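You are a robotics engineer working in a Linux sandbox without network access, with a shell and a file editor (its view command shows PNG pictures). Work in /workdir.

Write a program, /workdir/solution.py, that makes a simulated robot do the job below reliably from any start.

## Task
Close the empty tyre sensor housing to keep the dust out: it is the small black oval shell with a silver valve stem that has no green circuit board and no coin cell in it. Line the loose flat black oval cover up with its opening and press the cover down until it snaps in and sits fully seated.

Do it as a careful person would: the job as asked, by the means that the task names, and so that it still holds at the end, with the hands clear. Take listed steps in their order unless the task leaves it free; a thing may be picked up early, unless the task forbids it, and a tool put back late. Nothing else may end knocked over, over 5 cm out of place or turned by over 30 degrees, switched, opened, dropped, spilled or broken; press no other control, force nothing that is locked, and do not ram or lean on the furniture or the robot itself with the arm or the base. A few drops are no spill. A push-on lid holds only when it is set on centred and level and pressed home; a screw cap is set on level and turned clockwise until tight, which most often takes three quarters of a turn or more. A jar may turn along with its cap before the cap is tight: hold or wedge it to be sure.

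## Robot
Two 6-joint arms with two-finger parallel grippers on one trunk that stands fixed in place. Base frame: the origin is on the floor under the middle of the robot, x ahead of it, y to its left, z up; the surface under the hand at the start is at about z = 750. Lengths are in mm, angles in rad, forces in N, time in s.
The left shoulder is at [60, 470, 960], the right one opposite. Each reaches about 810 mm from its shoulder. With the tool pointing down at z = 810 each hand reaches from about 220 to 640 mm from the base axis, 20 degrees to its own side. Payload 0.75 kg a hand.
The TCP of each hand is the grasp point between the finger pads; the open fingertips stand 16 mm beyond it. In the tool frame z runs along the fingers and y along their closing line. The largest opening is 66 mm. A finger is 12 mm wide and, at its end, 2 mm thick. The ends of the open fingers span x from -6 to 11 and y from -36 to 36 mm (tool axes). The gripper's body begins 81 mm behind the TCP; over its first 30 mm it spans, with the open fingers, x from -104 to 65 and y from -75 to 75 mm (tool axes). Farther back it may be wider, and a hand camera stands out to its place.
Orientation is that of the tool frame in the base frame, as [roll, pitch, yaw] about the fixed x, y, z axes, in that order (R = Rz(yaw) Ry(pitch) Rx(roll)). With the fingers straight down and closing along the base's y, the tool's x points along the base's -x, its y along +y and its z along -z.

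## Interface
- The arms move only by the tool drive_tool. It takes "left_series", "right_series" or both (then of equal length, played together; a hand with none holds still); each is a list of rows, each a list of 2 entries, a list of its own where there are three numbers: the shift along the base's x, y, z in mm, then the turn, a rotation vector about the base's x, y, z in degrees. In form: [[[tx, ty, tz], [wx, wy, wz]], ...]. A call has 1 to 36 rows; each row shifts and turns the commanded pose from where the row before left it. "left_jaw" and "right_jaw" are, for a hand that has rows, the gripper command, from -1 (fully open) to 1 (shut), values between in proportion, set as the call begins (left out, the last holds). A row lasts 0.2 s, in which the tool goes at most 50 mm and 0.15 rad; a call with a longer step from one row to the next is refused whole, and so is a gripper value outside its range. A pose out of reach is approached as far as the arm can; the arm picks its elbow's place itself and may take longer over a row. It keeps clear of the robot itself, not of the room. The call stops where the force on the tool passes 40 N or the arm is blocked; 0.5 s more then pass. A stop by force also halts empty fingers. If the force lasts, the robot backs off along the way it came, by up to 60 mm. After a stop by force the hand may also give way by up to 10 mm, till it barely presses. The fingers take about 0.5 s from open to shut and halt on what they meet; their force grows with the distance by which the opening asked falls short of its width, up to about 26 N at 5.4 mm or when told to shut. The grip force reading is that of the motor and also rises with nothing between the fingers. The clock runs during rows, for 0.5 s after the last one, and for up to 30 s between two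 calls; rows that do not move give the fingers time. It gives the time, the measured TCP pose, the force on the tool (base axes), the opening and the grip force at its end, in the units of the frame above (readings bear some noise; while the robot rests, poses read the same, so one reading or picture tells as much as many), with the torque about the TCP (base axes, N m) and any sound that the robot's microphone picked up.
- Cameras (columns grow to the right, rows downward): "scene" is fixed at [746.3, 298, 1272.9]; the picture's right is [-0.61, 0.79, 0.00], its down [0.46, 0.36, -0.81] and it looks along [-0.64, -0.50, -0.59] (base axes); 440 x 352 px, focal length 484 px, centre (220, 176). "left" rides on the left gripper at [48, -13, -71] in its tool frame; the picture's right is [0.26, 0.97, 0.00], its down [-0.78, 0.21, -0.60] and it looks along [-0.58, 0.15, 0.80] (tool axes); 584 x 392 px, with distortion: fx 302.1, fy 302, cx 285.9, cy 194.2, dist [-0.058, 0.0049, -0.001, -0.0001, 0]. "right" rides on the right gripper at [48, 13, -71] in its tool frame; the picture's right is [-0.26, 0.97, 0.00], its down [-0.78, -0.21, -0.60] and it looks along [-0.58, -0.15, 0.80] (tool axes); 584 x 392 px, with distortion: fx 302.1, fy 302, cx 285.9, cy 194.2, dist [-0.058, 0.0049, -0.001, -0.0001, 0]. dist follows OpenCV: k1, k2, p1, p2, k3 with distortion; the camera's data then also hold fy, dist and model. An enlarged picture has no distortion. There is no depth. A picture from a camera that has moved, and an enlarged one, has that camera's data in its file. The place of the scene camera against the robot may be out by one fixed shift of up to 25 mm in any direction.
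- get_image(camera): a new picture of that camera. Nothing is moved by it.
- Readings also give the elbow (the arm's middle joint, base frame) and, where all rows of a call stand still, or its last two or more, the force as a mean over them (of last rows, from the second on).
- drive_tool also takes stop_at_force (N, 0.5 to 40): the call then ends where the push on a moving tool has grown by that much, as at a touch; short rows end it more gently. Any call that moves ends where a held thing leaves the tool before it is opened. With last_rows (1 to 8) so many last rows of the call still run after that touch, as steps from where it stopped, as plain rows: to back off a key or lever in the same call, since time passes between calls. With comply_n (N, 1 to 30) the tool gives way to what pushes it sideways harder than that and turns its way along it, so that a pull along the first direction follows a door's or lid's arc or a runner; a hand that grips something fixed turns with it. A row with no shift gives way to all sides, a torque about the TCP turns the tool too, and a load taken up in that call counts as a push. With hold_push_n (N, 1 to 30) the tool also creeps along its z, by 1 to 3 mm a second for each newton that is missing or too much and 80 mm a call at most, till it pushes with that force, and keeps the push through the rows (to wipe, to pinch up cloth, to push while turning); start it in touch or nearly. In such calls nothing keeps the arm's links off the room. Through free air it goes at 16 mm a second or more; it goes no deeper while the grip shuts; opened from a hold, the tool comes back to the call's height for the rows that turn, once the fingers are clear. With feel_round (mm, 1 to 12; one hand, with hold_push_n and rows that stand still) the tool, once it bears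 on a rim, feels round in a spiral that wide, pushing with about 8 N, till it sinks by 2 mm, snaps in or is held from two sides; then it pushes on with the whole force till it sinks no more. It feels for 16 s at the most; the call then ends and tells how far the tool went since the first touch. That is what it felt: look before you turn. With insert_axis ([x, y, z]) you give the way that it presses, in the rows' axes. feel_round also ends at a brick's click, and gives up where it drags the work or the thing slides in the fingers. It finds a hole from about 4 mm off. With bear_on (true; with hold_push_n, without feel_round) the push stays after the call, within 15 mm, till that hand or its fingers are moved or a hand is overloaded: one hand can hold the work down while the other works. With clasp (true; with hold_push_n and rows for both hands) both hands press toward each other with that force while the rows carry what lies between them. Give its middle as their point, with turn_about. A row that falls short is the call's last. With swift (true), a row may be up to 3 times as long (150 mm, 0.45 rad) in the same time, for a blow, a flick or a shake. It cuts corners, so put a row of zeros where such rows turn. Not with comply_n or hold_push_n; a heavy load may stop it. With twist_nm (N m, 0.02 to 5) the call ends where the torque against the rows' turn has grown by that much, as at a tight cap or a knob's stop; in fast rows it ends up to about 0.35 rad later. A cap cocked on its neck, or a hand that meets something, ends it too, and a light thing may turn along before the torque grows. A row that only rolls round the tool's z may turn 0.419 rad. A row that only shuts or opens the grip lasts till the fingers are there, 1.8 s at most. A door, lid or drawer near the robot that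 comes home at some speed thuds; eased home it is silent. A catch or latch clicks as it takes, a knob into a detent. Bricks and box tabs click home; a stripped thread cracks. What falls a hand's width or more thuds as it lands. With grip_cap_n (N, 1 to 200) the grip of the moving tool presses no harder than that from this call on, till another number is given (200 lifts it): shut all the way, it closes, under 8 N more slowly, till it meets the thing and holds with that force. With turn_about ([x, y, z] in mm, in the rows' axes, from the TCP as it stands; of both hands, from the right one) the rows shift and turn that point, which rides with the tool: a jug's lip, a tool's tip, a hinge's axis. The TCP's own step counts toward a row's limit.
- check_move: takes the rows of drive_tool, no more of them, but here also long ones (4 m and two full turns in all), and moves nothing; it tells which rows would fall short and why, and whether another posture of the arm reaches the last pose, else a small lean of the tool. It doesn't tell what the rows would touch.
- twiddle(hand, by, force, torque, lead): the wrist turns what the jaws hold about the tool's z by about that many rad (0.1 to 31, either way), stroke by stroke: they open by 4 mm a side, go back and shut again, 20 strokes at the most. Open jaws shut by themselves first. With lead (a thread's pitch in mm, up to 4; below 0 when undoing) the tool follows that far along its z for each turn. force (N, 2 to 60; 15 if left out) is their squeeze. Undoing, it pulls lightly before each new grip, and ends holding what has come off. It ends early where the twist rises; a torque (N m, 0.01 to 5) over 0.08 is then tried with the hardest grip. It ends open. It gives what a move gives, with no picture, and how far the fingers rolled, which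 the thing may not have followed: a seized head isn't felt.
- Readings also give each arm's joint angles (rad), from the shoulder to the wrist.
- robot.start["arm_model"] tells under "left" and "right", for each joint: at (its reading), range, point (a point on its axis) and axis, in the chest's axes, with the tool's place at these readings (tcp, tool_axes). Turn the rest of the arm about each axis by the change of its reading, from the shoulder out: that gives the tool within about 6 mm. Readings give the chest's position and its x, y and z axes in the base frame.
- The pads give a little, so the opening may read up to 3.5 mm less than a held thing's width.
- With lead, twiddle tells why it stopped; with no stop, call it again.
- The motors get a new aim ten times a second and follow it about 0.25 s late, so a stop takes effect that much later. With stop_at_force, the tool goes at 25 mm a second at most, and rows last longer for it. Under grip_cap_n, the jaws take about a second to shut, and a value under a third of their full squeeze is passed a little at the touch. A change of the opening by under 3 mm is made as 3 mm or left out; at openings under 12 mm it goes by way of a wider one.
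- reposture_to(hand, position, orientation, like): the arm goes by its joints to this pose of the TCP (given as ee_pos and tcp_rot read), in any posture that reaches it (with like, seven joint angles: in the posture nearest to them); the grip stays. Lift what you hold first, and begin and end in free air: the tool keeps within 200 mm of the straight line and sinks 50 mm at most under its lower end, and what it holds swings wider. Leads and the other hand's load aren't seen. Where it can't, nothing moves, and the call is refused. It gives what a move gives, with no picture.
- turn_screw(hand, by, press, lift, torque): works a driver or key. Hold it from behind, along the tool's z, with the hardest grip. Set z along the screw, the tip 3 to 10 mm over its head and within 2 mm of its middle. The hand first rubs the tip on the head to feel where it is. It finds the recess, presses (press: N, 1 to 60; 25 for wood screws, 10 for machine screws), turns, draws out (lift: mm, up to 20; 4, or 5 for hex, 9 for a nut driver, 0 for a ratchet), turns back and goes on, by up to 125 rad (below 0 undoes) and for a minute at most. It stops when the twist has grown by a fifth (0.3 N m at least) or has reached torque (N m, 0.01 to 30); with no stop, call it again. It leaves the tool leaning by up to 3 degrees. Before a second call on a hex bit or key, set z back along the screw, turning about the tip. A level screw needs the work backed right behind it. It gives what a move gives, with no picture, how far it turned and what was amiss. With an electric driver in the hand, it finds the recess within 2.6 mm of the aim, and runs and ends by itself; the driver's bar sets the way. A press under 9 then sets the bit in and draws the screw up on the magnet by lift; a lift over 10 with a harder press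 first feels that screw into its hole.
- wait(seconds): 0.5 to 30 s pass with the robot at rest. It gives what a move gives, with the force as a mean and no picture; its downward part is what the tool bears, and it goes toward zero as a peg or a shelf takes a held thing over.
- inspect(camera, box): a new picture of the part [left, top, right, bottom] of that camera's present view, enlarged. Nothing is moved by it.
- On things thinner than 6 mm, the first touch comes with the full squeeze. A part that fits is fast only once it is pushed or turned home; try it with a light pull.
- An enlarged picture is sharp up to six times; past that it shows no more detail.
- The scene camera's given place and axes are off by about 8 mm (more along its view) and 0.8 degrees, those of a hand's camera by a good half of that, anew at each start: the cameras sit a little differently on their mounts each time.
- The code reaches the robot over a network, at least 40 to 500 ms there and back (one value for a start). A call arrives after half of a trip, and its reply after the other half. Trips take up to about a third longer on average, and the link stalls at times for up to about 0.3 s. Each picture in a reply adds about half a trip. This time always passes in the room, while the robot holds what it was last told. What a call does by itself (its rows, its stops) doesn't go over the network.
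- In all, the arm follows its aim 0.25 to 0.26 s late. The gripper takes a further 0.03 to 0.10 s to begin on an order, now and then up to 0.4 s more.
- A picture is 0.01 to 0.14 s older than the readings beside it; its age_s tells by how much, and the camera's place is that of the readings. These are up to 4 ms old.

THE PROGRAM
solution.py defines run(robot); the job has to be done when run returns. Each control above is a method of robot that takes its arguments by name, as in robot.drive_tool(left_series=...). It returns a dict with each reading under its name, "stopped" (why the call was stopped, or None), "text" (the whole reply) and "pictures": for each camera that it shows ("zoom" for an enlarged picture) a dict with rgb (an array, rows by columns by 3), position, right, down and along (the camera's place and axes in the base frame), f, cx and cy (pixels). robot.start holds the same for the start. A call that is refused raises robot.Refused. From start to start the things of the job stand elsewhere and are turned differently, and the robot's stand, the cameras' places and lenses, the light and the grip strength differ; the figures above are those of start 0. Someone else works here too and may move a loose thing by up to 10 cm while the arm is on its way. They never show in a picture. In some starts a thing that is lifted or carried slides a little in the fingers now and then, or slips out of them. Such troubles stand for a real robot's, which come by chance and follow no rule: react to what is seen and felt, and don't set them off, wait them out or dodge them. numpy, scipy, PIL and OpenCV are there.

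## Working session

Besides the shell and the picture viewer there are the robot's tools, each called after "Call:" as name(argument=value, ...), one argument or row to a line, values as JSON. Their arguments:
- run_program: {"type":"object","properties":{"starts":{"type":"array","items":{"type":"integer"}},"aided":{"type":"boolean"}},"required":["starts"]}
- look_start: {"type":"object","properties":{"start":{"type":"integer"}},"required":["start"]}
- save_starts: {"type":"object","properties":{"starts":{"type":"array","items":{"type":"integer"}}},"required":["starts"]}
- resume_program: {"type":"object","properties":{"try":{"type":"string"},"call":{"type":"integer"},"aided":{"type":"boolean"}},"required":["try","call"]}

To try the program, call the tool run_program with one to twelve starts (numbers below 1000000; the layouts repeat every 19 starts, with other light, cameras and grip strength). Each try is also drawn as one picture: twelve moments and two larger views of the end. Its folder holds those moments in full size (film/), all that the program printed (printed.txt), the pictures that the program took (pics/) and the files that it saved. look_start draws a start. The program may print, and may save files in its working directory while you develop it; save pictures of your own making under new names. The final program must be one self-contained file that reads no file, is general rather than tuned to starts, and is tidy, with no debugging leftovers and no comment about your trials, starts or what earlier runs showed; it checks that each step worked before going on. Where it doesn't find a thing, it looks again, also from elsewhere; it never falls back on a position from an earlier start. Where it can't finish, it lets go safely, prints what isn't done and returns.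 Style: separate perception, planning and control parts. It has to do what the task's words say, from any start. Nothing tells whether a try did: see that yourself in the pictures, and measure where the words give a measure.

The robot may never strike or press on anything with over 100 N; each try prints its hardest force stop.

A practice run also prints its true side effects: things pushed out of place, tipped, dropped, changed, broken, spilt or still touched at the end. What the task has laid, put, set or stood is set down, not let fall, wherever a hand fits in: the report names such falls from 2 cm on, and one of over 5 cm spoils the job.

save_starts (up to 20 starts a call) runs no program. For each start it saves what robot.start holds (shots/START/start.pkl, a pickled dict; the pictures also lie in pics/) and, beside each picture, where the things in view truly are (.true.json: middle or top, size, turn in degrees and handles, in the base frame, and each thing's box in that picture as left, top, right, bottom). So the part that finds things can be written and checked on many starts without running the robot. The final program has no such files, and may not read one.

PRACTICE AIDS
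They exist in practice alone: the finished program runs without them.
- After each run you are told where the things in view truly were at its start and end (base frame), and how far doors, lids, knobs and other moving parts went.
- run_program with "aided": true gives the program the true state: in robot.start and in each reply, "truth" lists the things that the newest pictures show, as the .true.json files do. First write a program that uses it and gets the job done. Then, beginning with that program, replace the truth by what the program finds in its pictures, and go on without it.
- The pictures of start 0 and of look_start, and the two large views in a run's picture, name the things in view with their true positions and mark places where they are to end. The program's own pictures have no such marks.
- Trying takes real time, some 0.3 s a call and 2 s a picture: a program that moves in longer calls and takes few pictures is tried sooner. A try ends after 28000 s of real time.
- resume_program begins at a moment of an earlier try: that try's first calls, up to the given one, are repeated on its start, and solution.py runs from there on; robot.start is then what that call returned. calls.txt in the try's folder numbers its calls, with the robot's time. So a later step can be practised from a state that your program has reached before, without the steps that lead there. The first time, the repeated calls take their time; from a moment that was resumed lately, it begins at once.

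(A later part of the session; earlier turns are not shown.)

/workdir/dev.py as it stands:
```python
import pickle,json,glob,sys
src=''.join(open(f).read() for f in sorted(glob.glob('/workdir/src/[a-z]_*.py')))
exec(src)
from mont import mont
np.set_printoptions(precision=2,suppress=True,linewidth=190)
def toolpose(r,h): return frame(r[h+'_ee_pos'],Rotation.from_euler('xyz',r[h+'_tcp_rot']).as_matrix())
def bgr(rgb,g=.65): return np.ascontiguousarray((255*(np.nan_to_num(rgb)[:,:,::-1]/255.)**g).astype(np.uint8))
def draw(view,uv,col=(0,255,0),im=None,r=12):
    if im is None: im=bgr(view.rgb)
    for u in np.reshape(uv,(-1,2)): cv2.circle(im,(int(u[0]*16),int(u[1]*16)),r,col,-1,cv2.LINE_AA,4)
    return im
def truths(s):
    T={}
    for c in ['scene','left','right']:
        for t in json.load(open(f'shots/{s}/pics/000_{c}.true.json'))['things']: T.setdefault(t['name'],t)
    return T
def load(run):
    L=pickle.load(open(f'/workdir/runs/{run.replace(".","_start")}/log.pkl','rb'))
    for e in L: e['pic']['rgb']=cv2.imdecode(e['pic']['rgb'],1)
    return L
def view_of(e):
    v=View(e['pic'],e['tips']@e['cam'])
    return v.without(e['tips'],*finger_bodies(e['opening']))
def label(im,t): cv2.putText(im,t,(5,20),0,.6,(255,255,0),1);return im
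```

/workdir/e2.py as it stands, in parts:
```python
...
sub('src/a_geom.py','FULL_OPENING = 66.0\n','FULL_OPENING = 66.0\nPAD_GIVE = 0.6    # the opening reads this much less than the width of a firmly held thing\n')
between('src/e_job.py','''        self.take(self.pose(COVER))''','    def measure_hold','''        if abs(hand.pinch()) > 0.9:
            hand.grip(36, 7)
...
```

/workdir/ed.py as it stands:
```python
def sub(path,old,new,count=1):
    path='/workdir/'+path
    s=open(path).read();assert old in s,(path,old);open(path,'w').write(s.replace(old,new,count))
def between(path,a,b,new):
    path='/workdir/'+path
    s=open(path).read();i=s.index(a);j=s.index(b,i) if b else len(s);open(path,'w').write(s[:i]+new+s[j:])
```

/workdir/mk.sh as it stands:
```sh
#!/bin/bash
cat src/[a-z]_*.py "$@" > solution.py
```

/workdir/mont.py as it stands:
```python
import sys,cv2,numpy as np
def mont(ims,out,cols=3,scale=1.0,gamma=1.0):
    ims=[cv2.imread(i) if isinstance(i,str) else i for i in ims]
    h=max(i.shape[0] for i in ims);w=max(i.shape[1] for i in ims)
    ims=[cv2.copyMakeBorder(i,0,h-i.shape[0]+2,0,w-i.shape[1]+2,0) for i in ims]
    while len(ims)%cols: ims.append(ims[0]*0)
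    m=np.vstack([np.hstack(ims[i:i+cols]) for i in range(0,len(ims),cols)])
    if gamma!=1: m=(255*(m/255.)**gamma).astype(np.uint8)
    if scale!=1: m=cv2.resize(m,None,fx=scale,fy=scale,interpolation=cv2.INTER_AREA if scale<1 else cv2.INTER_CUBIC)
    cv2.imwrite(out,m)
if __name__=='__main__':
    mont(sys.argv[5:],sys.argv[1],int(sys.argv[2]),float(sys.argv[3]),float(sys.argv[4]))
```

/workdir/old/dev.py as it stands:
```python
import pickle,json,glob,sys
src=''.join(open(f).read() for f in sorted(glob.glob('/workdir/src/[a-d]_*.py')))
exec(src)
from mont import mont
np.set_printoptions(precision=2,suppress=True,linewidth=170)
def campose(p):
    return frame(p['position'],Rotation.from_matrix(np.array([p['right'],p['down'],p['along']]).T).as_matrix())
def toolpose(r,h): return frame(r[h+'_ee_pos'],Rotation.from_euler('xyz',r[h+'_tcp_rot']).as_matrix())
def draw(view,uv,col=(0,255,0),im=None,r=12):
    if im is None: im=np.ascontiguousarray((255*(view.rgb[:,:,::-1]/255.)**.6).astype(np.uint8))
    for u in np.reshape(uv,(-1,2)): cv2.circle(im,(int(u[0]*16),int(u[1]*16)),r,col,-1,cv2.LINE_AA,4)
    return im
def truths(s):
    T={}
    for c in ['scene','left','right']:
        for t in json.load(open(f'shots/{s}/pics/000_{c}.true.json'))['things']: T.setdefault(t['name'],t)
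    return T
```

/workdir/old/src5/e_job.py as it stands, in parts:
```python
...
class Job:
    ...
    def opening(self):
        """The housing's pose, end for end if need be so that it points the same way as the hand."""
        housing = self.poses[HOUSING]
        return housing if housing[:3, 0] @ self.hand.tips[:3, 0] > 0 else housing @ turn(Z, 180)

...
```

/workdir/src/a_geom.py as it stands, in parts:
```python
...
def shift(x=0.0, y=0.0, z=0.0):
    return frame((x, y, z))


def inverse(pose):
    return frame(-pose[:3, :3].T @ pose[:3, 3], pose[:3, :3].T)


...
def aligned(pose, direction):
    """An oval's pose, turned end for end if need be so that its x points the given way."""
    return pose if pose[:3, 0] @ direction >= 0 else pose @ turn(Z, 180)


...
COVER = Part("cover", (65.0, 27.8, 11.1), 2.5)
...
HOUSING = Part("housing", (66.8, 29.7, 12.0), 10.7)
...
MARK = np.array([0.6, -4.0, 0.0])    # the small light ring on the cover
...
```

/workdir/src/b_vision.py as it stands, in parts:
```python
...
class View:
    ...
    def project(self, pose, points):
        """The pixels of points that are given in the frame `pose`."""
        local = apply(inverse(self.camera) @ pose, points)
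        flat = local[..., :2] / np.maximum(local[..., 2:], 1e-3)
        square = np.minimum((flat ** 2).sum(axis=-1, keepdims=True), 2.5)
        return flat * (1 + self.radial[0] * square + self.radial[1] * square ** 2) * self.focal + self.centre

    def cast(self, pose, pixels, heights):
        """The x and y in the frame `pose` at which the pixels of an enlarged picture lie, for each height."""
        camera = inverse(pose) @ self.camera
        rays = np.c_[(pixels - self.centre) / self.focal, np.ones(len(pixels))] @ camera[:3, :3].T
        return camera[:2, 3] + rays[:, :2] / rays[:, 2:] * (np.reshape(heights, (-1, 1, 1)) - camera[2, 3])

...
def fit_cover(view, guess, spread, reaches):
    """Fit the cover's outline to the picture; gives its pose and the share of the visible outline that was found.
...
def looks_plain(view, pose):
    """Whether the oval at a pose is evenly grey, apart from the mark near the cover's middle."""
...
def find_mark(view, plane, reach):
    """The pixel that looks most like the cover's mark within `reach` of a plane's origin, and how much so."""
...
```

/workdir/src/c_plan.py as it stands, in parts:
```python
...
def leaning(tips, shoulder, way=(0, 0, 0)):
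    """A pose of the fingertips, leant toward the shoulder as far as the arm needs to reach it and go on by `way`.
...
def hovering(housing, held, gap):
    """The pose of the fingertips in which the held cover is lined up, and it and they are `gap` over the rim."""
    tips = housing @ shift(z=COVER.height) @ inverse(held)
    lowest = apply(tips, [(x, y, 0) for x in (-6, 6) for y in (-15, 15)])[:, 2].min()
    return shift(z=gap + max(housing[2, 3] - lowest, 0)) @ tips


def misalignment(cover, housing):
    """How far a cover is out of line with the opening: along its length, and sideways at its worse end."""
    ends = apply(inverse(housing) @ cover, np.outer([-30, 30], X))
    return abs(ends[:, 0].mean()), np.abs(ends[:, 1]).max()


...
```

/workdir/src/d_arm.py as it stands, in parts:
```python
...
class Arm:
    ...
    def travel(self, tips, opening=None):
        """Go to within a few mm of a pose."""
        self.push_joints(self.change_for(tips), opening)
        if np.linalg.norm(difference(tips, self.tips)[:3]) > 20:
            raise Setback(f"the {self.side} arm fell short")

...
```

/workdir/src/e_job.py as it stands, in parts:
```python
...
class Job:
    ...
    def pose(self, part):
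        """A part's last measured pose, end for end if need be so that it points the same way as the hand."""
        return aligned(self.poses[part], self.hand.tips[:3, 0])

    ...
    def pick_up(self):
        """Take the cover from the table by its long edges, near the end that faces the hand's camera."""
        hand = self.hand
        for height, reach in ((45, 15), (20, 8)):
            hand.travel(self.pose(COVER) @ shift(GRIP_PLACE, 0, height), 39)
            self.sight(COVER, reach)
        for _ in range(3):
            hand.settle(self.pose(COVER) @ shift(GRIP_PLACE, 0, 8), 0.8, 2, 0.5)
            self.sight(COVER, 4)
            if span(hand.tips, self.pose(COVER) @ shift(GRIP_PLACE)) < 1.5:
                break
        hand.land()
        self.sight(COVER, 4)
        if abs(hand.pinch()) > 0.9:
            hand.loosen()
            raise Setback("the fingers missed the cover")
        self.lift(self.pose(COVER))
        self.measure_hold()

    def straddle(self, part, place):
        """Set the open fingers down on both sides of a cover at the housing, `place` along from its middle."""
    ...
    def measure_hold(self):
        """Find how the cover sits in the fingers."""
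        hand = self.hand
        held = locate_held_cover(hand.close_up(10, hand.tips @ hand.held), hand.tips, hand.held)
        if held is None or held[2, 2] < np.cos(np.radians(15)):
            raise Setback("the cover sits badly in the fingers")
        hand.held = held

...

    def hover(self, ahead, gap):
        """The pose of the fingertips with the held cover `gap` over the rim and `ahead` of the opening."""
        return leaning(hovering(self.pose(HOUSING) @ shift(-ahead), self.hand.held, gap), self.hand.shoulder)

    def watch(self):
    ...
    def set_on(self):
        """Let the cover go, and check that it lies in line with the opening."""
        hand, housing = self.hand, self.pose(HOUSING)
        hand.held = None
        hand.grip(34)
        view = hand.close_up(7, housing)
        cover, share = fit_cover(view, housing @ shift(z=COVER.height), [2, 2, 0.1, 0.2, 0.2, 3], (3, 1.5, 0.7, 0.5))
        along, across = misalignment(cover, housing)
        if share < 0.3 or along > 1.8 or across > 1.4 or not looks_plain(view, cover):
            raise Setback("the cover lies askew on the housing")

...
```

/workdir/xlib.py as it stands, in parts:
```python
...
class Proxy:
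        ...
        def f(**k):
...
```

```bash
cd /workdir; cat > t37.py <<'EOF'
from dev import *
import os
from multiprocessing import Pool
def job(f):
    run=f.split('/')[1].replace('_start','.')
    out=[]
    try: L=pickle.load(open(f,'rb'))
    except Exception as ex: return out
    for i,e in enumerate(L):
        if not e['tag'].startswith('set_on') or 'housing' not in e.get('poses',{}): continue
        e['pic']['rgb']=cv2.imdecode(e['pic']['rgb'],1)
        v=view_of(e);h=aligned(e['poses']['housing'],e['tips'][:3,0])
        c0,s0=fit_cover(v,h@shift(z=2.5),[2,2,.1,.2,.2,3],(3,1.5,.7,.5))
        c1,s1=fit_cover(v,h@shift(z=2.5),[2,2,.01,.02,.02,3],(3,1.5,.7,.5))
        ends=v.cast(h,v.project(c0,np.outer([32.5,-32.5],X)),2.5)[0]
        m,lk=find_mark(v,h@shift(z=2.5),8)
        mm=v.cast(h,m[None],2.5)[0,0]
        sg=-np.sign(mm[1]);mm=mm-sg*MARK[:2]
        out.append((run,i,s0,s1,(inverse(h)@c0)[0,3],ends[:,0].mean(),(inverse(h)@c1)[0,3],misalignment(c0,h)[1],misalignment(c1,h)[1],*mm,lk,sg))
    return out
fs=[f for f in sorted(glob.glob('runs/*/log.pkl')) if int(f[5:8])>=44]
with Pool(2) as p: R=sum(p.map(job,fs),[])
for r in R:
    if max(abs(r[4]),abs(r[5]),abs(r[6]),abs(r[9]),abs(r[10]))>1.0 or r[11]<.8 or r[3]<.5 or r[8]>1.2: print(r[0],r[1],np.array(r[2:4]),np.array(r[4:7]),np.array(r[7:9]),np.array(r[9:]))
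A=np.array([r[2:] for r in R if r[0][:3] not in('059','051','052') and r[0]!='066.367'])
print(len(A),A.mean(0),'\n',A.std(0))
for s in(1,-1): print(A[A[:,-1]==s].mean(0))
EOF
time python3 t37.py
```

```text
044.10 43 [0.84 0.79] [-0.6  -0.52 -0.59] [0.29 0.21] [-1.4  -0.    0.94 -1.  ]
045.1 37 [0.75 0.68] [-0.21 -0.31 -0.27] [0.18 0.19] [-1.65  0.25  0.94 -1.  ]
045.18 37 [0.69 0.69] [-0.53 -0.46 -0.52] [0.38 0.35] [-1.4  -0.    0.96 -1.  ]
045.3 63 [0.65 0.63] [-1.14 -1.16 -1.17] [1.56 1.62] [-2.65  1.25  0.95 -1.  ]
045.4 38 [0.51 0.57] [1.03 0.56 0.18] [0.63 0.49] [-1.4   0.25  0.97 -1.  ]
045.5 35 [0.67 0.7 ] [-0.88 -0.85 -0.88] [0.66 0.59] [-1.1   0.25  0.93  1.  ]
045.6 53 [0.7  0.49] [0.95 0.3  0.86] [0.1  0.17] [-0.85  0.25  0.96  1.  ]
045.9 38 [0.66 0.63] [-0.35 -0.24 -0.29] [0.53 0.47] [-1.15  0.    0.89 -1.  ]
046.100 16 [0.82 0.82] [-1.03 -0.98 -1.04] [0.79 0.75] [-1.1   0.25  0.96  1.  ]
046.102 31 [0.61 0.61] [-0.86 -0.9  -0.87] [0.25 0.24] [-2.65  0.25  0.89 -1.  ]
046.103 29 [0.85 0.84] [-0.68 -0.73 -0.69] [0.19 0.18] [-1.4   0.25  0.98 -1.  ]
046.104 55 [0.65 0.64] [-0.28 -0.24 -0.29] [0.37 0.39] [-1.15  0.25  0.95 -1.  ]
046.106 41 [0.91 0.91] [-0.62 -0.56 -0.59] [0.18 0.18] [-1.4   0.25  0.95 -1.  ]
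046.107 31 [0.8  0.68] [-0.95 -0.78 -0.88] [0.76 0.77] [-1.65 -0.25  0.96 -1.  ]
046.110 27 [0.84 0.82] [-1.01 -1.13 -1.06] [0.42 0.37] [-1.9   0.25  0.99 -1.  ]
046.111 40 [0.53 0.57] [0.11 0.2  0.11] [1.09 1.22] [-0.9   0.    0.93 -1.  ]
047.101 23 [0.72 0.72] [-0.69 -0.64 -0.7 ] [0.27 0.15] [-1.4   0.    0.95 -1.  ]
047.22 22 [0.64 0.67] [-0.51 -0.42 -0.47] [0.2  0.29] [-1.4  -0.    0.95 -1.  ]
048.112 27 [0.71 0.71] [-0.52 -0.43 -0.47] [0.43 0.4 ] [-1.15  0.25  0.92 -1.  ]
048.113 22 [0.72 0.66] [-0.47 -0.25 -0.11] [0.17 0.27] [-1.15  0.25  0.95 -1.  ]
048.114 22 [0.69 0.69] [-1.07 -1.1  -1.09] [0.04 0.02] [-1.9   0.25  0.94 -1.  ]
048.115 22 [0.68 0.47] [1.03 0.62 0.5 ] [0.55 0.59] [-1.65  0.25  0.94 -1.  ]
048.118 55 [0.56 0.51] [-0.54 -0.37 -0.35] [0.46 0.32] [-1.4   0.25  0.95 -1.  ]
048.120 43 [0.78 0.71] [1.61 1.04 0.03] [0.55 0.33] [-0.9   0.    0.97 -1.  ]
048.121 34 [0.79 0.78] [-0.44 -0.27 -0.38] [0.28 0.25] [-1.15  0.25  0.95 -1.  ]
048.122 129 [0.89 0.88] [-0.75 -0.71 -0.75] [0.33 0.37] [-1.4   0.5   0.97 -1.  ]
048.123 22 [0.76 0.7 ] [-0.64 -0.48 -0.54] [0.5  0.65] [-1.4  -0.25  0.96 -1.  ]
049.140 54 [0.36 0.31] [-1.36 -1.58 -1.19] [0.46 0.35] [-2.4  -0.    0.97 -1.  ]
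049.144 32 [0.91 0.89] [-0.63 -0.74 -0.68] [0.68 0.67] [-1.65  0.75  0.95 -1.  ]
049.146 26 [0.76 0.66] [-1.   -0.69 -0.92] [0.29 0.38] [-1.65  0.5   0.94 -1.  ]
049.159 49 [0.77 0.49] [0.52 1.08 0.18] [0.54 0.18] [ 0.35 -0.    0.93 -1.  ]
049.163 44 [0.92 0.92] [-0.05 -0.08 -0.03] [1.33 1.34] [-0.65  0.25  0.95 -1.  ]
049.164 46 [0.76 0.76] [-0.72 -0.52 -0.67] [0.25 0.31] [-1.4   0.5   0.94 -1.  ]
049.165 40 [0.73 0.64] [-0.83 -0.67 -0.79] [0.44 0.41] [-1.4   0.    0.94 -1.  ]
050.0 92 [0.72 0.72] [-0.63 -0.61 -0.63] [0.88 0.93] [-1.4   0.5   0.93 -1.  ]
050.1 42 [0.78 0.75] [-0.01 -0.09 -0.07] [0.11 0.11] [-1.4   0.25  0.95 -1.  ]
050.18 41 [0.71 0.66] [-0.55 -0.46 -0.44] [0.35 0.5 ] [-1.4   0.25  0.95 -1.  ]
050.3 163 [0.68 0.67] [-0.49 -0.45 -0.45] [0.45 0.44] [-1.15  0.25  0.95 -1.  ]
050.8 99 [0.83 0.83] [-0.83 -0.63 -0.75] [0.31 0.37] [-1.4   0.5   0.95 -1.  ]
050.9 122 [0.68 0.67] [-0.72 -0.65 -0.69] [0.13 0.08] [-1.65  0.25  0.88 -1.  ]
051.0 247 [0.61 0.67] [ 0.36  0.07 -0.65] [0.2  0.32] [-1.65  0.25  0.98 -1.  ]
051.1 49 [0.84 0.85] [-0.25 -0.34 -0.29] [0.51 0.49] [-1.65 -0.25  0.96 -1.  ]
051.18 54 [0.64 0.56] [ 0.   -0.19 -0.43] [0.17 0.15] [-1.65  0.25  0.96 -1.  ]
051.3 59 [0.69 0.69] [-0.54 -0.54 -0.53] [0.48 0.47] [-1.4   0.25  0.94 -1.  ]
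051.4 46 [0.64 0.61] [-0.3  -0.39 -0.38] [0.65 0.65] [-1.15  0.5   0.95 -1.  ]
051.8 318 [0.81 0.81] [-1.11 -1.08 -1.09] [0.33 0.33] [-1.9  -0.    0.96 -1.  ]
051.9 120 [0.31 0.3 ] [-2.34 -2.02 -2.81] [0.74 0.16] [-3.65  0.5   0.89 -1.  ]
051.9 252 [0.41 0.33] [-2.95 -2.7  -2.84] [1.46 1.34] [-4.4   0.5   0.77 -1.  ]
051.9 329 [0.61 0.62] [-0.39 -0.31 -0.35] [0.11 0.08] [-1.15 -0.    0.88 -1.  ]
052.0 131 [0.69 0.7 ] [-0.49 -0.48 -0.51] [0.61 0.66] [-1.4   0.5   0.94 -1.  ]
052.1 67 [0.76 0.66] [ 0.11 -0.06 -0.03] [0.26 0.26] [-1.4   0.5   0.95 -1.  ]
052.14 52 [0.41 0.31] [-1.91 -1.58 -2.14] [1.5  0.61] [-3.4   0.5   0.94 -1.  ]
052.16 42 [0.7  0.65] [-0.64 -0.52 -0.6 ] [0.32 0.41] [-1.4   0.25  0.94 -1.  ]
052.18 180 [0.71 0.51] [1.09 0.68 0.35] [0.5 0.3] [-1.15  0.    0.96 -1.  ]
052.4 52 [0.77 0.68] [-0.41 -0.18 -0.23] [0.52 0.51] [-1.15 -0.25  0.95 -1.  ]
052.5 108 [0.44 0.42] [0.09 0.03 0.1 ] [0.52 0.54] [-1.85  0.75  0.93  1.  ]
052.6 65 [0.8  0.76] [1.14 0.77 0.04] [0.4  0.52] [-1.15  0.5   0.96 -1.  ]
052.9 95 [0.62 0.62] [-0.34 -0.37 -0.35] [0.29 0.33] [-1.15 -0.    0.89 -1.  ]
054.201 31 [0.93 0.93] [-0.43 -0.31 -0.39] [0.16 0.18] [-1.15 -0.    0.93 -1.  ]
054.202 33 [0.55 0.53] [-0.4  -0.51 -0.3 ] [0.16 0.24] [-2.15  0.25  0.92 -1.  ]
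054.212 23 [0.76 0.68] [-0.42 -0.26 -0.35] [0.51 0.35] [-1.15  0.    0.96 -1.  ]
054.213 24 [0.49 0.57] [ 0.39  0.19 -0.35] [0.3  0.48] [-1.4   0.25  0.93 -1.  ]
054.215 35 [0.71 0.52] [0.84 0.35 0.97] [0.45 0.51] [-1.65  0.    0.97 -1.  ]
054.217 44 [0.88 0.86] [-0.85 -0.78 -0.82] [0.27 0.28] [-1.65  0.5   0.92 -1.  ]
057.235 36 [0.69 0.69] [-1.13 -1.17 -1.15] [0.12 0.12] [-1.9   0.25  0.95 -1.  ]
058.11 59 [0.87 0.86] [-0.39 -0.35 -0.36] [0.34 0.34] [-1.4   0.5   0.97 -1.  ]
058.12 41 [0.86 0.85] [-0.88 -0.83 -0.85] [0.16 0.15] [-1.65  0.25  0.97 -1.  ]
058.17 79 [0.82 0.82] [-1.23 -1.15 -1.2 ] [0.29 0.29] [-2.15  0.    0.91 -1.  ]
058.2 53 [0.74 0.73] [-0.22 -0.32 -0.29] [0.21 0.23] [-1.15  0.25  0.96 -1.  ]
058.7 69 [0.75 0.73] [-0.43 -0.39 -0.42] [1.7  1.75] [-1.4   1.    0.95 -1.  ]
059.10 16 [0.72 0.77] [-2.65 -2.5  -2.55] [2.42 2.42] [-3.35 -2.    0.97  1.  ]
059.10 89 [0.78 0.75] [-0.22 -0.43 -0.5 ] [1.49 1.48] [-0.85 -0.25  0.94  1.  ]
059.24 16 [0.76 0.72] [-0.77 -0.61 -0.7 ] [2.27 2.41] [-0.85  0.    0.94  1.  ]
059.29 17 [0.79 0.79] [-0.56 -0.6  -0.61] [1.81 1.83] [-0.35 -0.5   0.94  1.  ]
059.43 16 [0.84 0.85] [-0.6  -0.52 -0.57] [2.13 2.16] [-0.35  0.5   0.96  1.  ]
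059.48 16 [0.82 0.81] [0.39 0.2  0.23] [1.75 1.74] [0.65 1.75 0.96 1.  ]
059.5 18 [0.76 0.75] [-3.2  -3.13 -3.19] [1.98 1.96] [-2.85  0.25  0.95  1.  ]
059.5 85 [0.76 0.74] [-1.32 -1.29 -1.31] [2.01 2.07] [-1.6  -0.    0.95  1.  ]
059.62 24 [0.79 0.8 ] [-0.89 -0.89 -0.89] [2.76 2.76] [-0.35  0.    0.98  1.  ]
059.67 16 [0.69 0.65] [ 0.1  -0.34 -0.9 ] [1.69 1.57] [-0.6   0.    0.96  1.  ]
061.7 67 [0.72 0.72] [-0.88 -0.95 -0.93] [1.2  1.25] [-1.65  0.75  0.97 -1.  ]
062.7 68 [0.8  0.68] [1.08 0.78 0.77] [0.19 0.11] [-0.9   0.5   0.93 -1.  ]
065.313 25 [0.74 0.57] [-0.63 -0.35 -0.54] [0.37 0.4 ] [-1.15 -0.    0.93 -1.  ]
065.315 32 [0.91 0.91] [-0.89 -0.87 -0.88] [0.31 0.31] [-1.65  0.25  0.95 -1.  ]
065.316 32 [0.78 0.78] [-0.78 -0.63 -0.7 ] [0.24 0.3 ] [-1.4  -0.    0.94 -1.  ]
065.318 32 [0.86 0.78] [-0.66 -0.51 -0.64] [0.6 0.5] [-1.4  -0.25  0.91 -1.  ]
065.319 28 [0.87 0.86] [-0.59 -0.61 -0.58] [0.76 0.75] [-1.4   0.75  0.96 -1.  ]
065.320 25 [0.62 0.61] [-0.33 -0.24 -0.3 ] [0.58 0.63] [-1.15  0.25  0.86 -1.  ]
065.322 26 [0.73 0.62] [0.86 0.45 0.02] [0.3  0.12] [-1.65  0.25  0.91 -1.  ]
066.325 36 [0.71 0.69] [-0.22 -0.36 -0.56] [0.72 0.71] [-1.4   0.25  0.95 -1.  ]
066.328 16 [0.81 0.79] [-1.07 -0.96 -1.05] [0.23 0.2 ] [-1.1  -0.25  0.97  1.  ]
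066.329 36 [0.82 0.81] [-0.62 -0.88 -0.77] [0.66 0.53] [-1.65  0.25  0.96 -1.  ]
066.330 31 [0.8  0.78] [-0.54 -0.44 -0.51] [0.2  0.18] [-1.15  0.25  0.92 -1.  ]
066.334 32 [0.93 0.91] [-0.78 -0.77 -0.75] [0.53 0.54] [-1.4   0.25  0.95 -1.  ]
066.336 27 [0.79 0.77] [-0.77 -0.56 -0.69] [0.5  0.64] [-1.4   0.75  0.95 -1.  ]
066.344 50 [0.61 0.5 ] [0.63 0.06 1.14] [0.9  1.09] [-1.65  0.25  0.95 -1.  ]
066.355 26 [0.79 0.78] [-0.81 -0.55 -0.72] [0.09 0.22] [-1.4   0.25  0.94 -1.  ]
066.367 21 [0.92 0.89] [-1.78 -2.04 -1.83] [0.72 0.6 ] [-2.6  -0.75  0.96  1.  ]
97 [ 0.75  0.72 -0.43 -0.41 -0.47  0.47  0.46 -1.2   0.16  0.94 -0.55] 
 [0.1  0.12 0.56 0.49 0.47 0.3  0.32 0.52 0.31 0.02 0.84]
[ 0.75  0.72 -0.59 -0.61 -0.63  0.48  0.46 -0.68 -0.07  0.94  1.  ]
[ 0.75  0.72 -0.38 -0.36 -0.42  0.46  0.46 -1.35  0.22  0.94 -1.  ]
real	0m5.116s
user	0m8.044s
sys	0m1.546s
```

```bash
cd /workdir; cat > t37.py <<'EOF'
from dev import *
import os
from multiprocessing import Pool
CF=[(z,sp) for z in(2.5,3.0,3.4) for sp in([2,2,.1,.2,.2,3],[2,2,.01,.02,.02,3],[2,2,.3,.02,.02,3])]
def job(f):
    run=f.split('/')[1].replace('_start','.')
    out=[]
    try: L=pickle.load(open(f,'rb'))
    except Exception as ex: return out
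    for i,e in enumerate(L):
        if not e['tag'].startswith('set_on') or 'housing' not in e.get('poses',{}): continue
        e['pic']['rgb']=cv2.imdecode(e['pic']['rgb'],1)
        v=view_of(e);h=aligned(e['poses']['housing'],e['tips'][:3,0])
        r=[]
        for z,sp in CF:
            c0,s0=fit_cover(v,h@shift(z=z),sp,(3,1.5,.7,.5))
            r.append((s0,(inverse(h)@c0)[0,3],misalignment(c0,h)[1]))
        out.append((run+':'+str(i),np.array(r)))
    return out
fs=[f for f in sorted(glob.glob('runs/*/log.pkl')) if int(f[5:8])>=44]
with Pool(2) as p: R=sum(p.map(job,fs),[])
bad=['066.367:21','051.9:120','051.9:252','052.14:52','059.10:16','059.5:18','059.5:85','045.3:63']
G=[r for r in R if r[0] not in bad and r[0][:3]!='059']
A=np.array([r[1] for r in G]);B=np.array([r[1] for b in bad for r in R if r[0]==b])
for k,c in enumerate(CF):
    print(c,'share',A[:,k,0].mean().round(2),np.sort(A[:,k,0])[:3],'along',A[:,k,1].mean().round(2),A[:,k,1].std().round(2),np.sort(A[:,k,1])[[0,1,2,3,-4,-3,-2,-1]],'across',np.sort(A[:,k,2])[-4:]);print('    bad',B[:,k,1],B[:,k,0], G[A[:,k,1].argmin()][0],G[A[:,k,1].argmax()][0])
EOF
time python3 t37.py
```

```text
(2.5, [2, 2, 0.1, 0.2, 0.2, 3]) share 0.75 [0.36 0.44 0.49] along -0.38 0.57 [-1.36 -1.23 -1.13 -1.11  1.08  1.09  1.14  1.61] across [1.09 1.2  1.33 1.7 ]
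    bad [-1.78 -2.34 -2.95 -1.91 -2.65 -3.2  -1.32 -1.14] [0.92 0.31 0.41 0.41 0.72 0.76 0.76 0.65] 049.140:54 048.120:43
(2.5, [2, 2, 0.01, 0.02, 0.02, 3]) share 0.71 [0.31 0.42 0.47] along -0.43 0.45 [-1.2  -1.19 -1.15 -1.09  0.77  0.86  0.97  1.14] across [1.22 1.25 1.34 1.75]
    bad [-1.83 -2.81 -2.84 -2.14 -2.55 -3.19 -1.31 -1.17] [0.89 0.3  0.33 0.31 0.77 0.75 0.74 0.63] 058.17:79 066.344:50
(2.5, [2, 2, 0.3, 0.02, 0.02, 3]) share 0.73 [0.41 0.51 0.54] along -0.35 0.95 [-1.54 -1.47 -1.43 -1.4   2.31  2.34  2.46  2.62] across [1.13 1.22 1.4  1.76]
    bad [-0.78 -2.76 -3.33 -2.1  -2.97 -3.4  -1.38 -1.08] [0.94 0.31 0.36 0.33 0.62 0.76 0.72 0.66] 058.17:79 045.6:53
(3.0, [2, 2, 0.1, 0.2, 0.2, 3]) share 0.76 [0.39 0.51 0.53] along -0.07 0.61 [-1.1  -0.89 -0.88 -0.82  1.36  1.46  1.61  2.  ] across [1.01 1.18 1.41 1.65]
    bad [-1.47 -2.32 -2.64 -1.73 -2.37 -2.95 -1.03 -0.83] [0.92 0.31 0.42 0.42 0.79 0.78 0.76 0.68] 049.140:54 048.120:43
(3.0, [2, 2, 0.01, 0.02, 0.02, 3]) share 0.71 [0.39 0.47 0.49] along -0.1 0.5 [-1.12 -0.85 -0.83 -0.82  1.14  1.23  1.37  1.56] across [1.19 1.32 1.43 1.72]
    bad [-1.51 -2.58 -3.08 -2.07 -2.27 -2.92 -0.99 -0.84] [0.89 0.29 0.33 0.31 0.79 0.73 0.74 0.66] 049.140:54 045.6:53
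(3.0, [2, 2, 0.3, 0.02, 0.02, 3]) share 0.74 [0.43 0.53 0.54] along -0.18 1.03 [-1.46 -1.37 -1.34 -1.31  2.47  2.6   2.62  2.7 ] across [1.14 1.22 1.42 1.75]
    bad [-0.68 -2.52 -3.19 -2.25 -2.85 -3.3  -1.29 -0.87] [0.94 0.31 0.33 0.31 0.71 0.74 0.75 0.68] 058.17:79 045.6:53
(3.4, [2, 2, 0.1, 0.2, 0.2, 3]) share 0.77 [0.46 0.54 0.56] along 0.17 0.66 [-1.01 -0.69 -0.68 -0.63  1.68  1.76  2.    2.28] across [0.94 1.12 1.48 1.62]
    bad [-1.21 -2.21 -2.38 -1.65 -2.17 -2.76 -0.8  -0.62] [0.92 0.35 0.42 0.42 0.86 0.78 0.77 0.67] 049.140:54 048.120:43
(3.4, [2, 2, 0.01, 0.02, 0.02, 3]) share 0.7 [0.42 0.49 0.49] along 0.16 0.52 [-0.95 -0.6  -0.58 -0.57  1.45  1.48  1.51  1.52] across [1.39 1.43 1.51 1.69]
    bad [-1.24 -2.44 -2.92 -2.08 -2.1  -2.7  -0.74 -0.63] [0.9  0.3  0.34 0.36 0.76 0.71 0.73 0.67] 049.140:54 048.113:22
(3.4, [2, 2, 0.3, 0.02, 0.02, 3]) share 0.74 [0.47 0.53 0.53] along -0.07 1.08 [-1.36 -1.31 -1.28 -1.27  2.61  2.73  2.97  2.99] across [1.15 1.2  1.43 1.73]
    bad [-0.59 -2.34 -2.99 -2.06 -2.7  -3.23 -1.2  -0.73] [0.94 0.34 0.35 0.39 0.78 0.75 0.73 0.68] 058.17:79 051.0:247
real	0m14.300s
user	0m25.141s
sys	0m1.757s
```

```bash
cd /workdir; cat > e3.py <<'EOF'
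from ed import *
sub('src/e_job.py','''    def hover(self, ahead, gap):
        """The pose of the fingertips with the held cover `gap` over the rim and `ahead` of the opening."""
        return leaning(hovering(self.pose(HOUSING) @ shift(-ahead), self.hand.held, gap), self.hand.shoulder)
''','''    def hover(self, ahead, gap, aside=0):
        """Where the fingertips hold the cover `gap` over the rim, `ahead` of the opening and `aside` from the stem."""
        place = shift(*aside * self.poses[HOUSING][:3, 1]) @ self.pose(HOUSING) @ shift(-ahead)
        return leaning(hovering(place, self.hand.held, gap), self.hand.shoulder)
''')
sub('src/e_job.py','''                self.measure_hold()
                hand.travel(self.hover(28, 22))
''','''                hand.travel(self.hover(28, 22, 40))
                self.measure_hold()
                hand.travel(self.hover(28, 22))
''')
sub('src/e_job.py','''        """Find how the cover sits in the fingers."""''','''        """Find how the cover sits in the fingers; its outline shows well only against the table."""''')
sub('src/e_job.py','''        cover, share = fit_cover(view, housing @ shift(z=COVER.height), [2, 2, 0.1, 0.2, 0.2, 3], (3, 1.5, 0.7, 0.5))
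        along, across = misalignment(cover, housing)
        if share < 0.3 or along > 1.8 or across > 1.4 or not looks_plain(view, cover):
''','''        spread = [2, 2, 0.01, 0.02, 0.02, 3]
        cover, share = fit_cover(view, housing @ shift(z=COVER.height), spread, (3, 1.5, 0.7, 0.5))
        if share < 0.25 or max(misalignment(cover, housing)) > 1.4 or not looks_plain(view, cover):
''')
EOF
python3 e3.py; cat x1.py x15.py; awk 'length>120' src/*.py; python3 - <<'EOF'
import json
for t in json.load(open('/workdir/shots/6/pics/000_scene.true.json'))['things']: print({k:v for k,v in t.items() if k in('name','centre','size','foot_top_z')})
EOF
for s in 329 344 386; do echo == $s; grep -n "truth housing\|SETBACK" runs/066_start$s/dbg.txt | head -8; done
```

```text
_run=run
def run(robot):
  robot=Proxy(robot)
  try: _run(robot)
  except Exception as e: print(traceback.format_exc())
  finally: dump()
_mis=misalignment
def misalignment(c,h):
  r=_mis(c,h)
  if _i.stack(0)[1].function=='set_on': note('   INSPECT',to_vector(inverse(h)@c),r)
  return r
_run0=run
def run(robot):
  robot=Proxy(robot)
  try:
    _run0(robot)
    j=JOB[0]
    if j.closed:
      j.go_over(SEATED_COVER);j.hand.picture();j.stand_clear()
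  except Exception as e: print(traceback.format_exc())
  finally: dump()
_mis=misalignment
def misalignment(c,h):
  r=_mis(c,h)
  if _i.stack(0)[1].function=='set_on': note('   INSPECT',to_vector(inverse(h)@c),r)
  return r
{'name': 'empty sensor housing', 'centre': [364.0, -33.0, 763.0], 'size': [68.0, 69.0, 26.0], 'foot_top_z': [750.0, 776.0]}
{'name': 'valve nut', 'centre': [351.0, -31.0, 764.0]}
{'name': 'sensor cover', 'centre': [400.0, 150.0, 751.0], 'size': [65.0, 28.0, 3.0], 'foot_top_z': [750.0, 753.0]}
{'name': 'spares box lid', 'centre': [620.0, 226.0, 898.0]}
{'name': 'spares box', 'centre': [622.0, 234.0, 825.0], 'size': [170.0, 200.0, 150.0], 'foot_top_z': [750.0, 900.0]}
{'name': 'old coin cell', 'centre': [600.0, -106.0, 753.0], 'size': [29.0, 24.0, 5.0], 'foot_top_z': [750.0, 755.0]}
{'name': 'sensor board', 'centre': [606.0, -131.0, 753.0], 'size': [27.0, 24.0, 6.0], 'foot_top_z': [750.0, 756.0]}
{'name': 'zip bag flap', 'centre': [626.0, -6.0, 752.0]}
{'name': 'zip bag', 'centre': [637.0, -20.0, 753.0], 'size': [76.0, 72.0, 7.0], 'foot_top_z': [750.0, 757.0]}
{'name': 'new coin cell', 'centre': [649.0, -35.0, 753.0], 'size': [29.0, 24.0, 5.0], 'foot_top_z': [750.0, 756.0]}
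{'name': 'thread spool', 'centre': [664.0, 218.0, 774.0], 'size': [28.0, 28.0, 43.0], 'foot_top_z': [753.0, 796.0]}
{'name': 'nail brush', 'centre': [490.0, 480.0, 767.0], 'size': [95.0, 36.0, 34.0], 'foot_top_z': [750.0, 784.0]}
{'name': 'zip bag flap', 'centre': [666.0, -107.0, 752.0]}
{'name': 'new coin cell', 'centre': [684.0, -87.0, 755.0], 'size': [29.0, 24.0, 5.0], 'foot_top_z': [752.0, 759.0]}
{'name': 'zip bag', 'centre': [675.0, -121.0, 753.0], 'size': [75.0, 70.0, 7.0], 'foot_top_z': [750.0, 757.0]}
{'name': 'zip bag', 'centre': [699.0, -73.0, 755.0], 'size': [75.0, 75.0, 8.0], 'foot_top_z': [748.0, 762.0]}
== 329
1:      truth housing [364.0, -33.0, 763.0] 94.0 0 [750.0, 776.0]
12:      truth housing [374.0, -36.0, 763.0] 92.0 0 [750.0, 776.0]
14:      truth housing [436.0, -51.0, 763.0] 90.0 0 [750.0, 776.0]
17:SETBACK the housing is not where it was
109:      truth housing [437.0, -50.0, 763.0] 90.0 0 [750.0, 776.0]
117:      truth housing [437.0, -49.0, 763.0] 90.0 0 [750.0, 776.0]
130:      truth housing [439.0, -47.0, 763.0] 90.0 0 [750.0, 776.0]
132:      truth housing [368.0, -23.0, 763.0] 89.0 0 [750.0, 776.0]
== 344
1:      truth housing [418.0, -16.0, 763.0] -87.0 0 [750.0, 776.0]
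36:SETBACK the left arm stopped in row 5 (left hand): the held thing left the tool; the commanded pose is now the measured one
55:      truth housing [364.0, -43.0, 763.0] -71.0 0 [750.0, 776.0]
57:      truth housing [356.0, -47.0, 763.0] -69.0 0 [750.0, 776.0]
76:SETBACK the housing is not where it was
143:      truth housing [356.0, -47.0, 763.0] -70.0 0 [750.0, 776.0]
159:      truth housing [357.0, -46.0, 763.0] -70.0 0 [750.0, 776.0]
161:      truth housing [414.0, -8.0, 763.0] -69.0 0 [750.0, 776.0]
== 386
1:      truth housing [364.0, -33.0, 763.0] 94.0 0 [750.0, 776.0]
11:      truth housing [374.0, 19.0, 763.0] 111.0 0 [750.0, 776.0]
13:      truth housing [375.0, 24.0, 763.0] 115.0 0 [750.0, 776.0]
15:SETBACK the housing is not where it was
16:      truth housing [382.0, 58.0, 763.0] 128.0 0 [750.0, 776.0]
97:      truth housing [382.0, 57.0, 763.0] 128.0 0 [750.0, 776.0]
103:      truth housing [383.0, 57.0, 763.0] 128.0 0 [750.0, 776.0]
105:      truth housing [382.0, 58.0, 763.0] 128.0 0 [750.0, 776.0]
```

```bash
cd /workdir; ./mk.sh xlib.py x15.py
```

```text
(no output)
```

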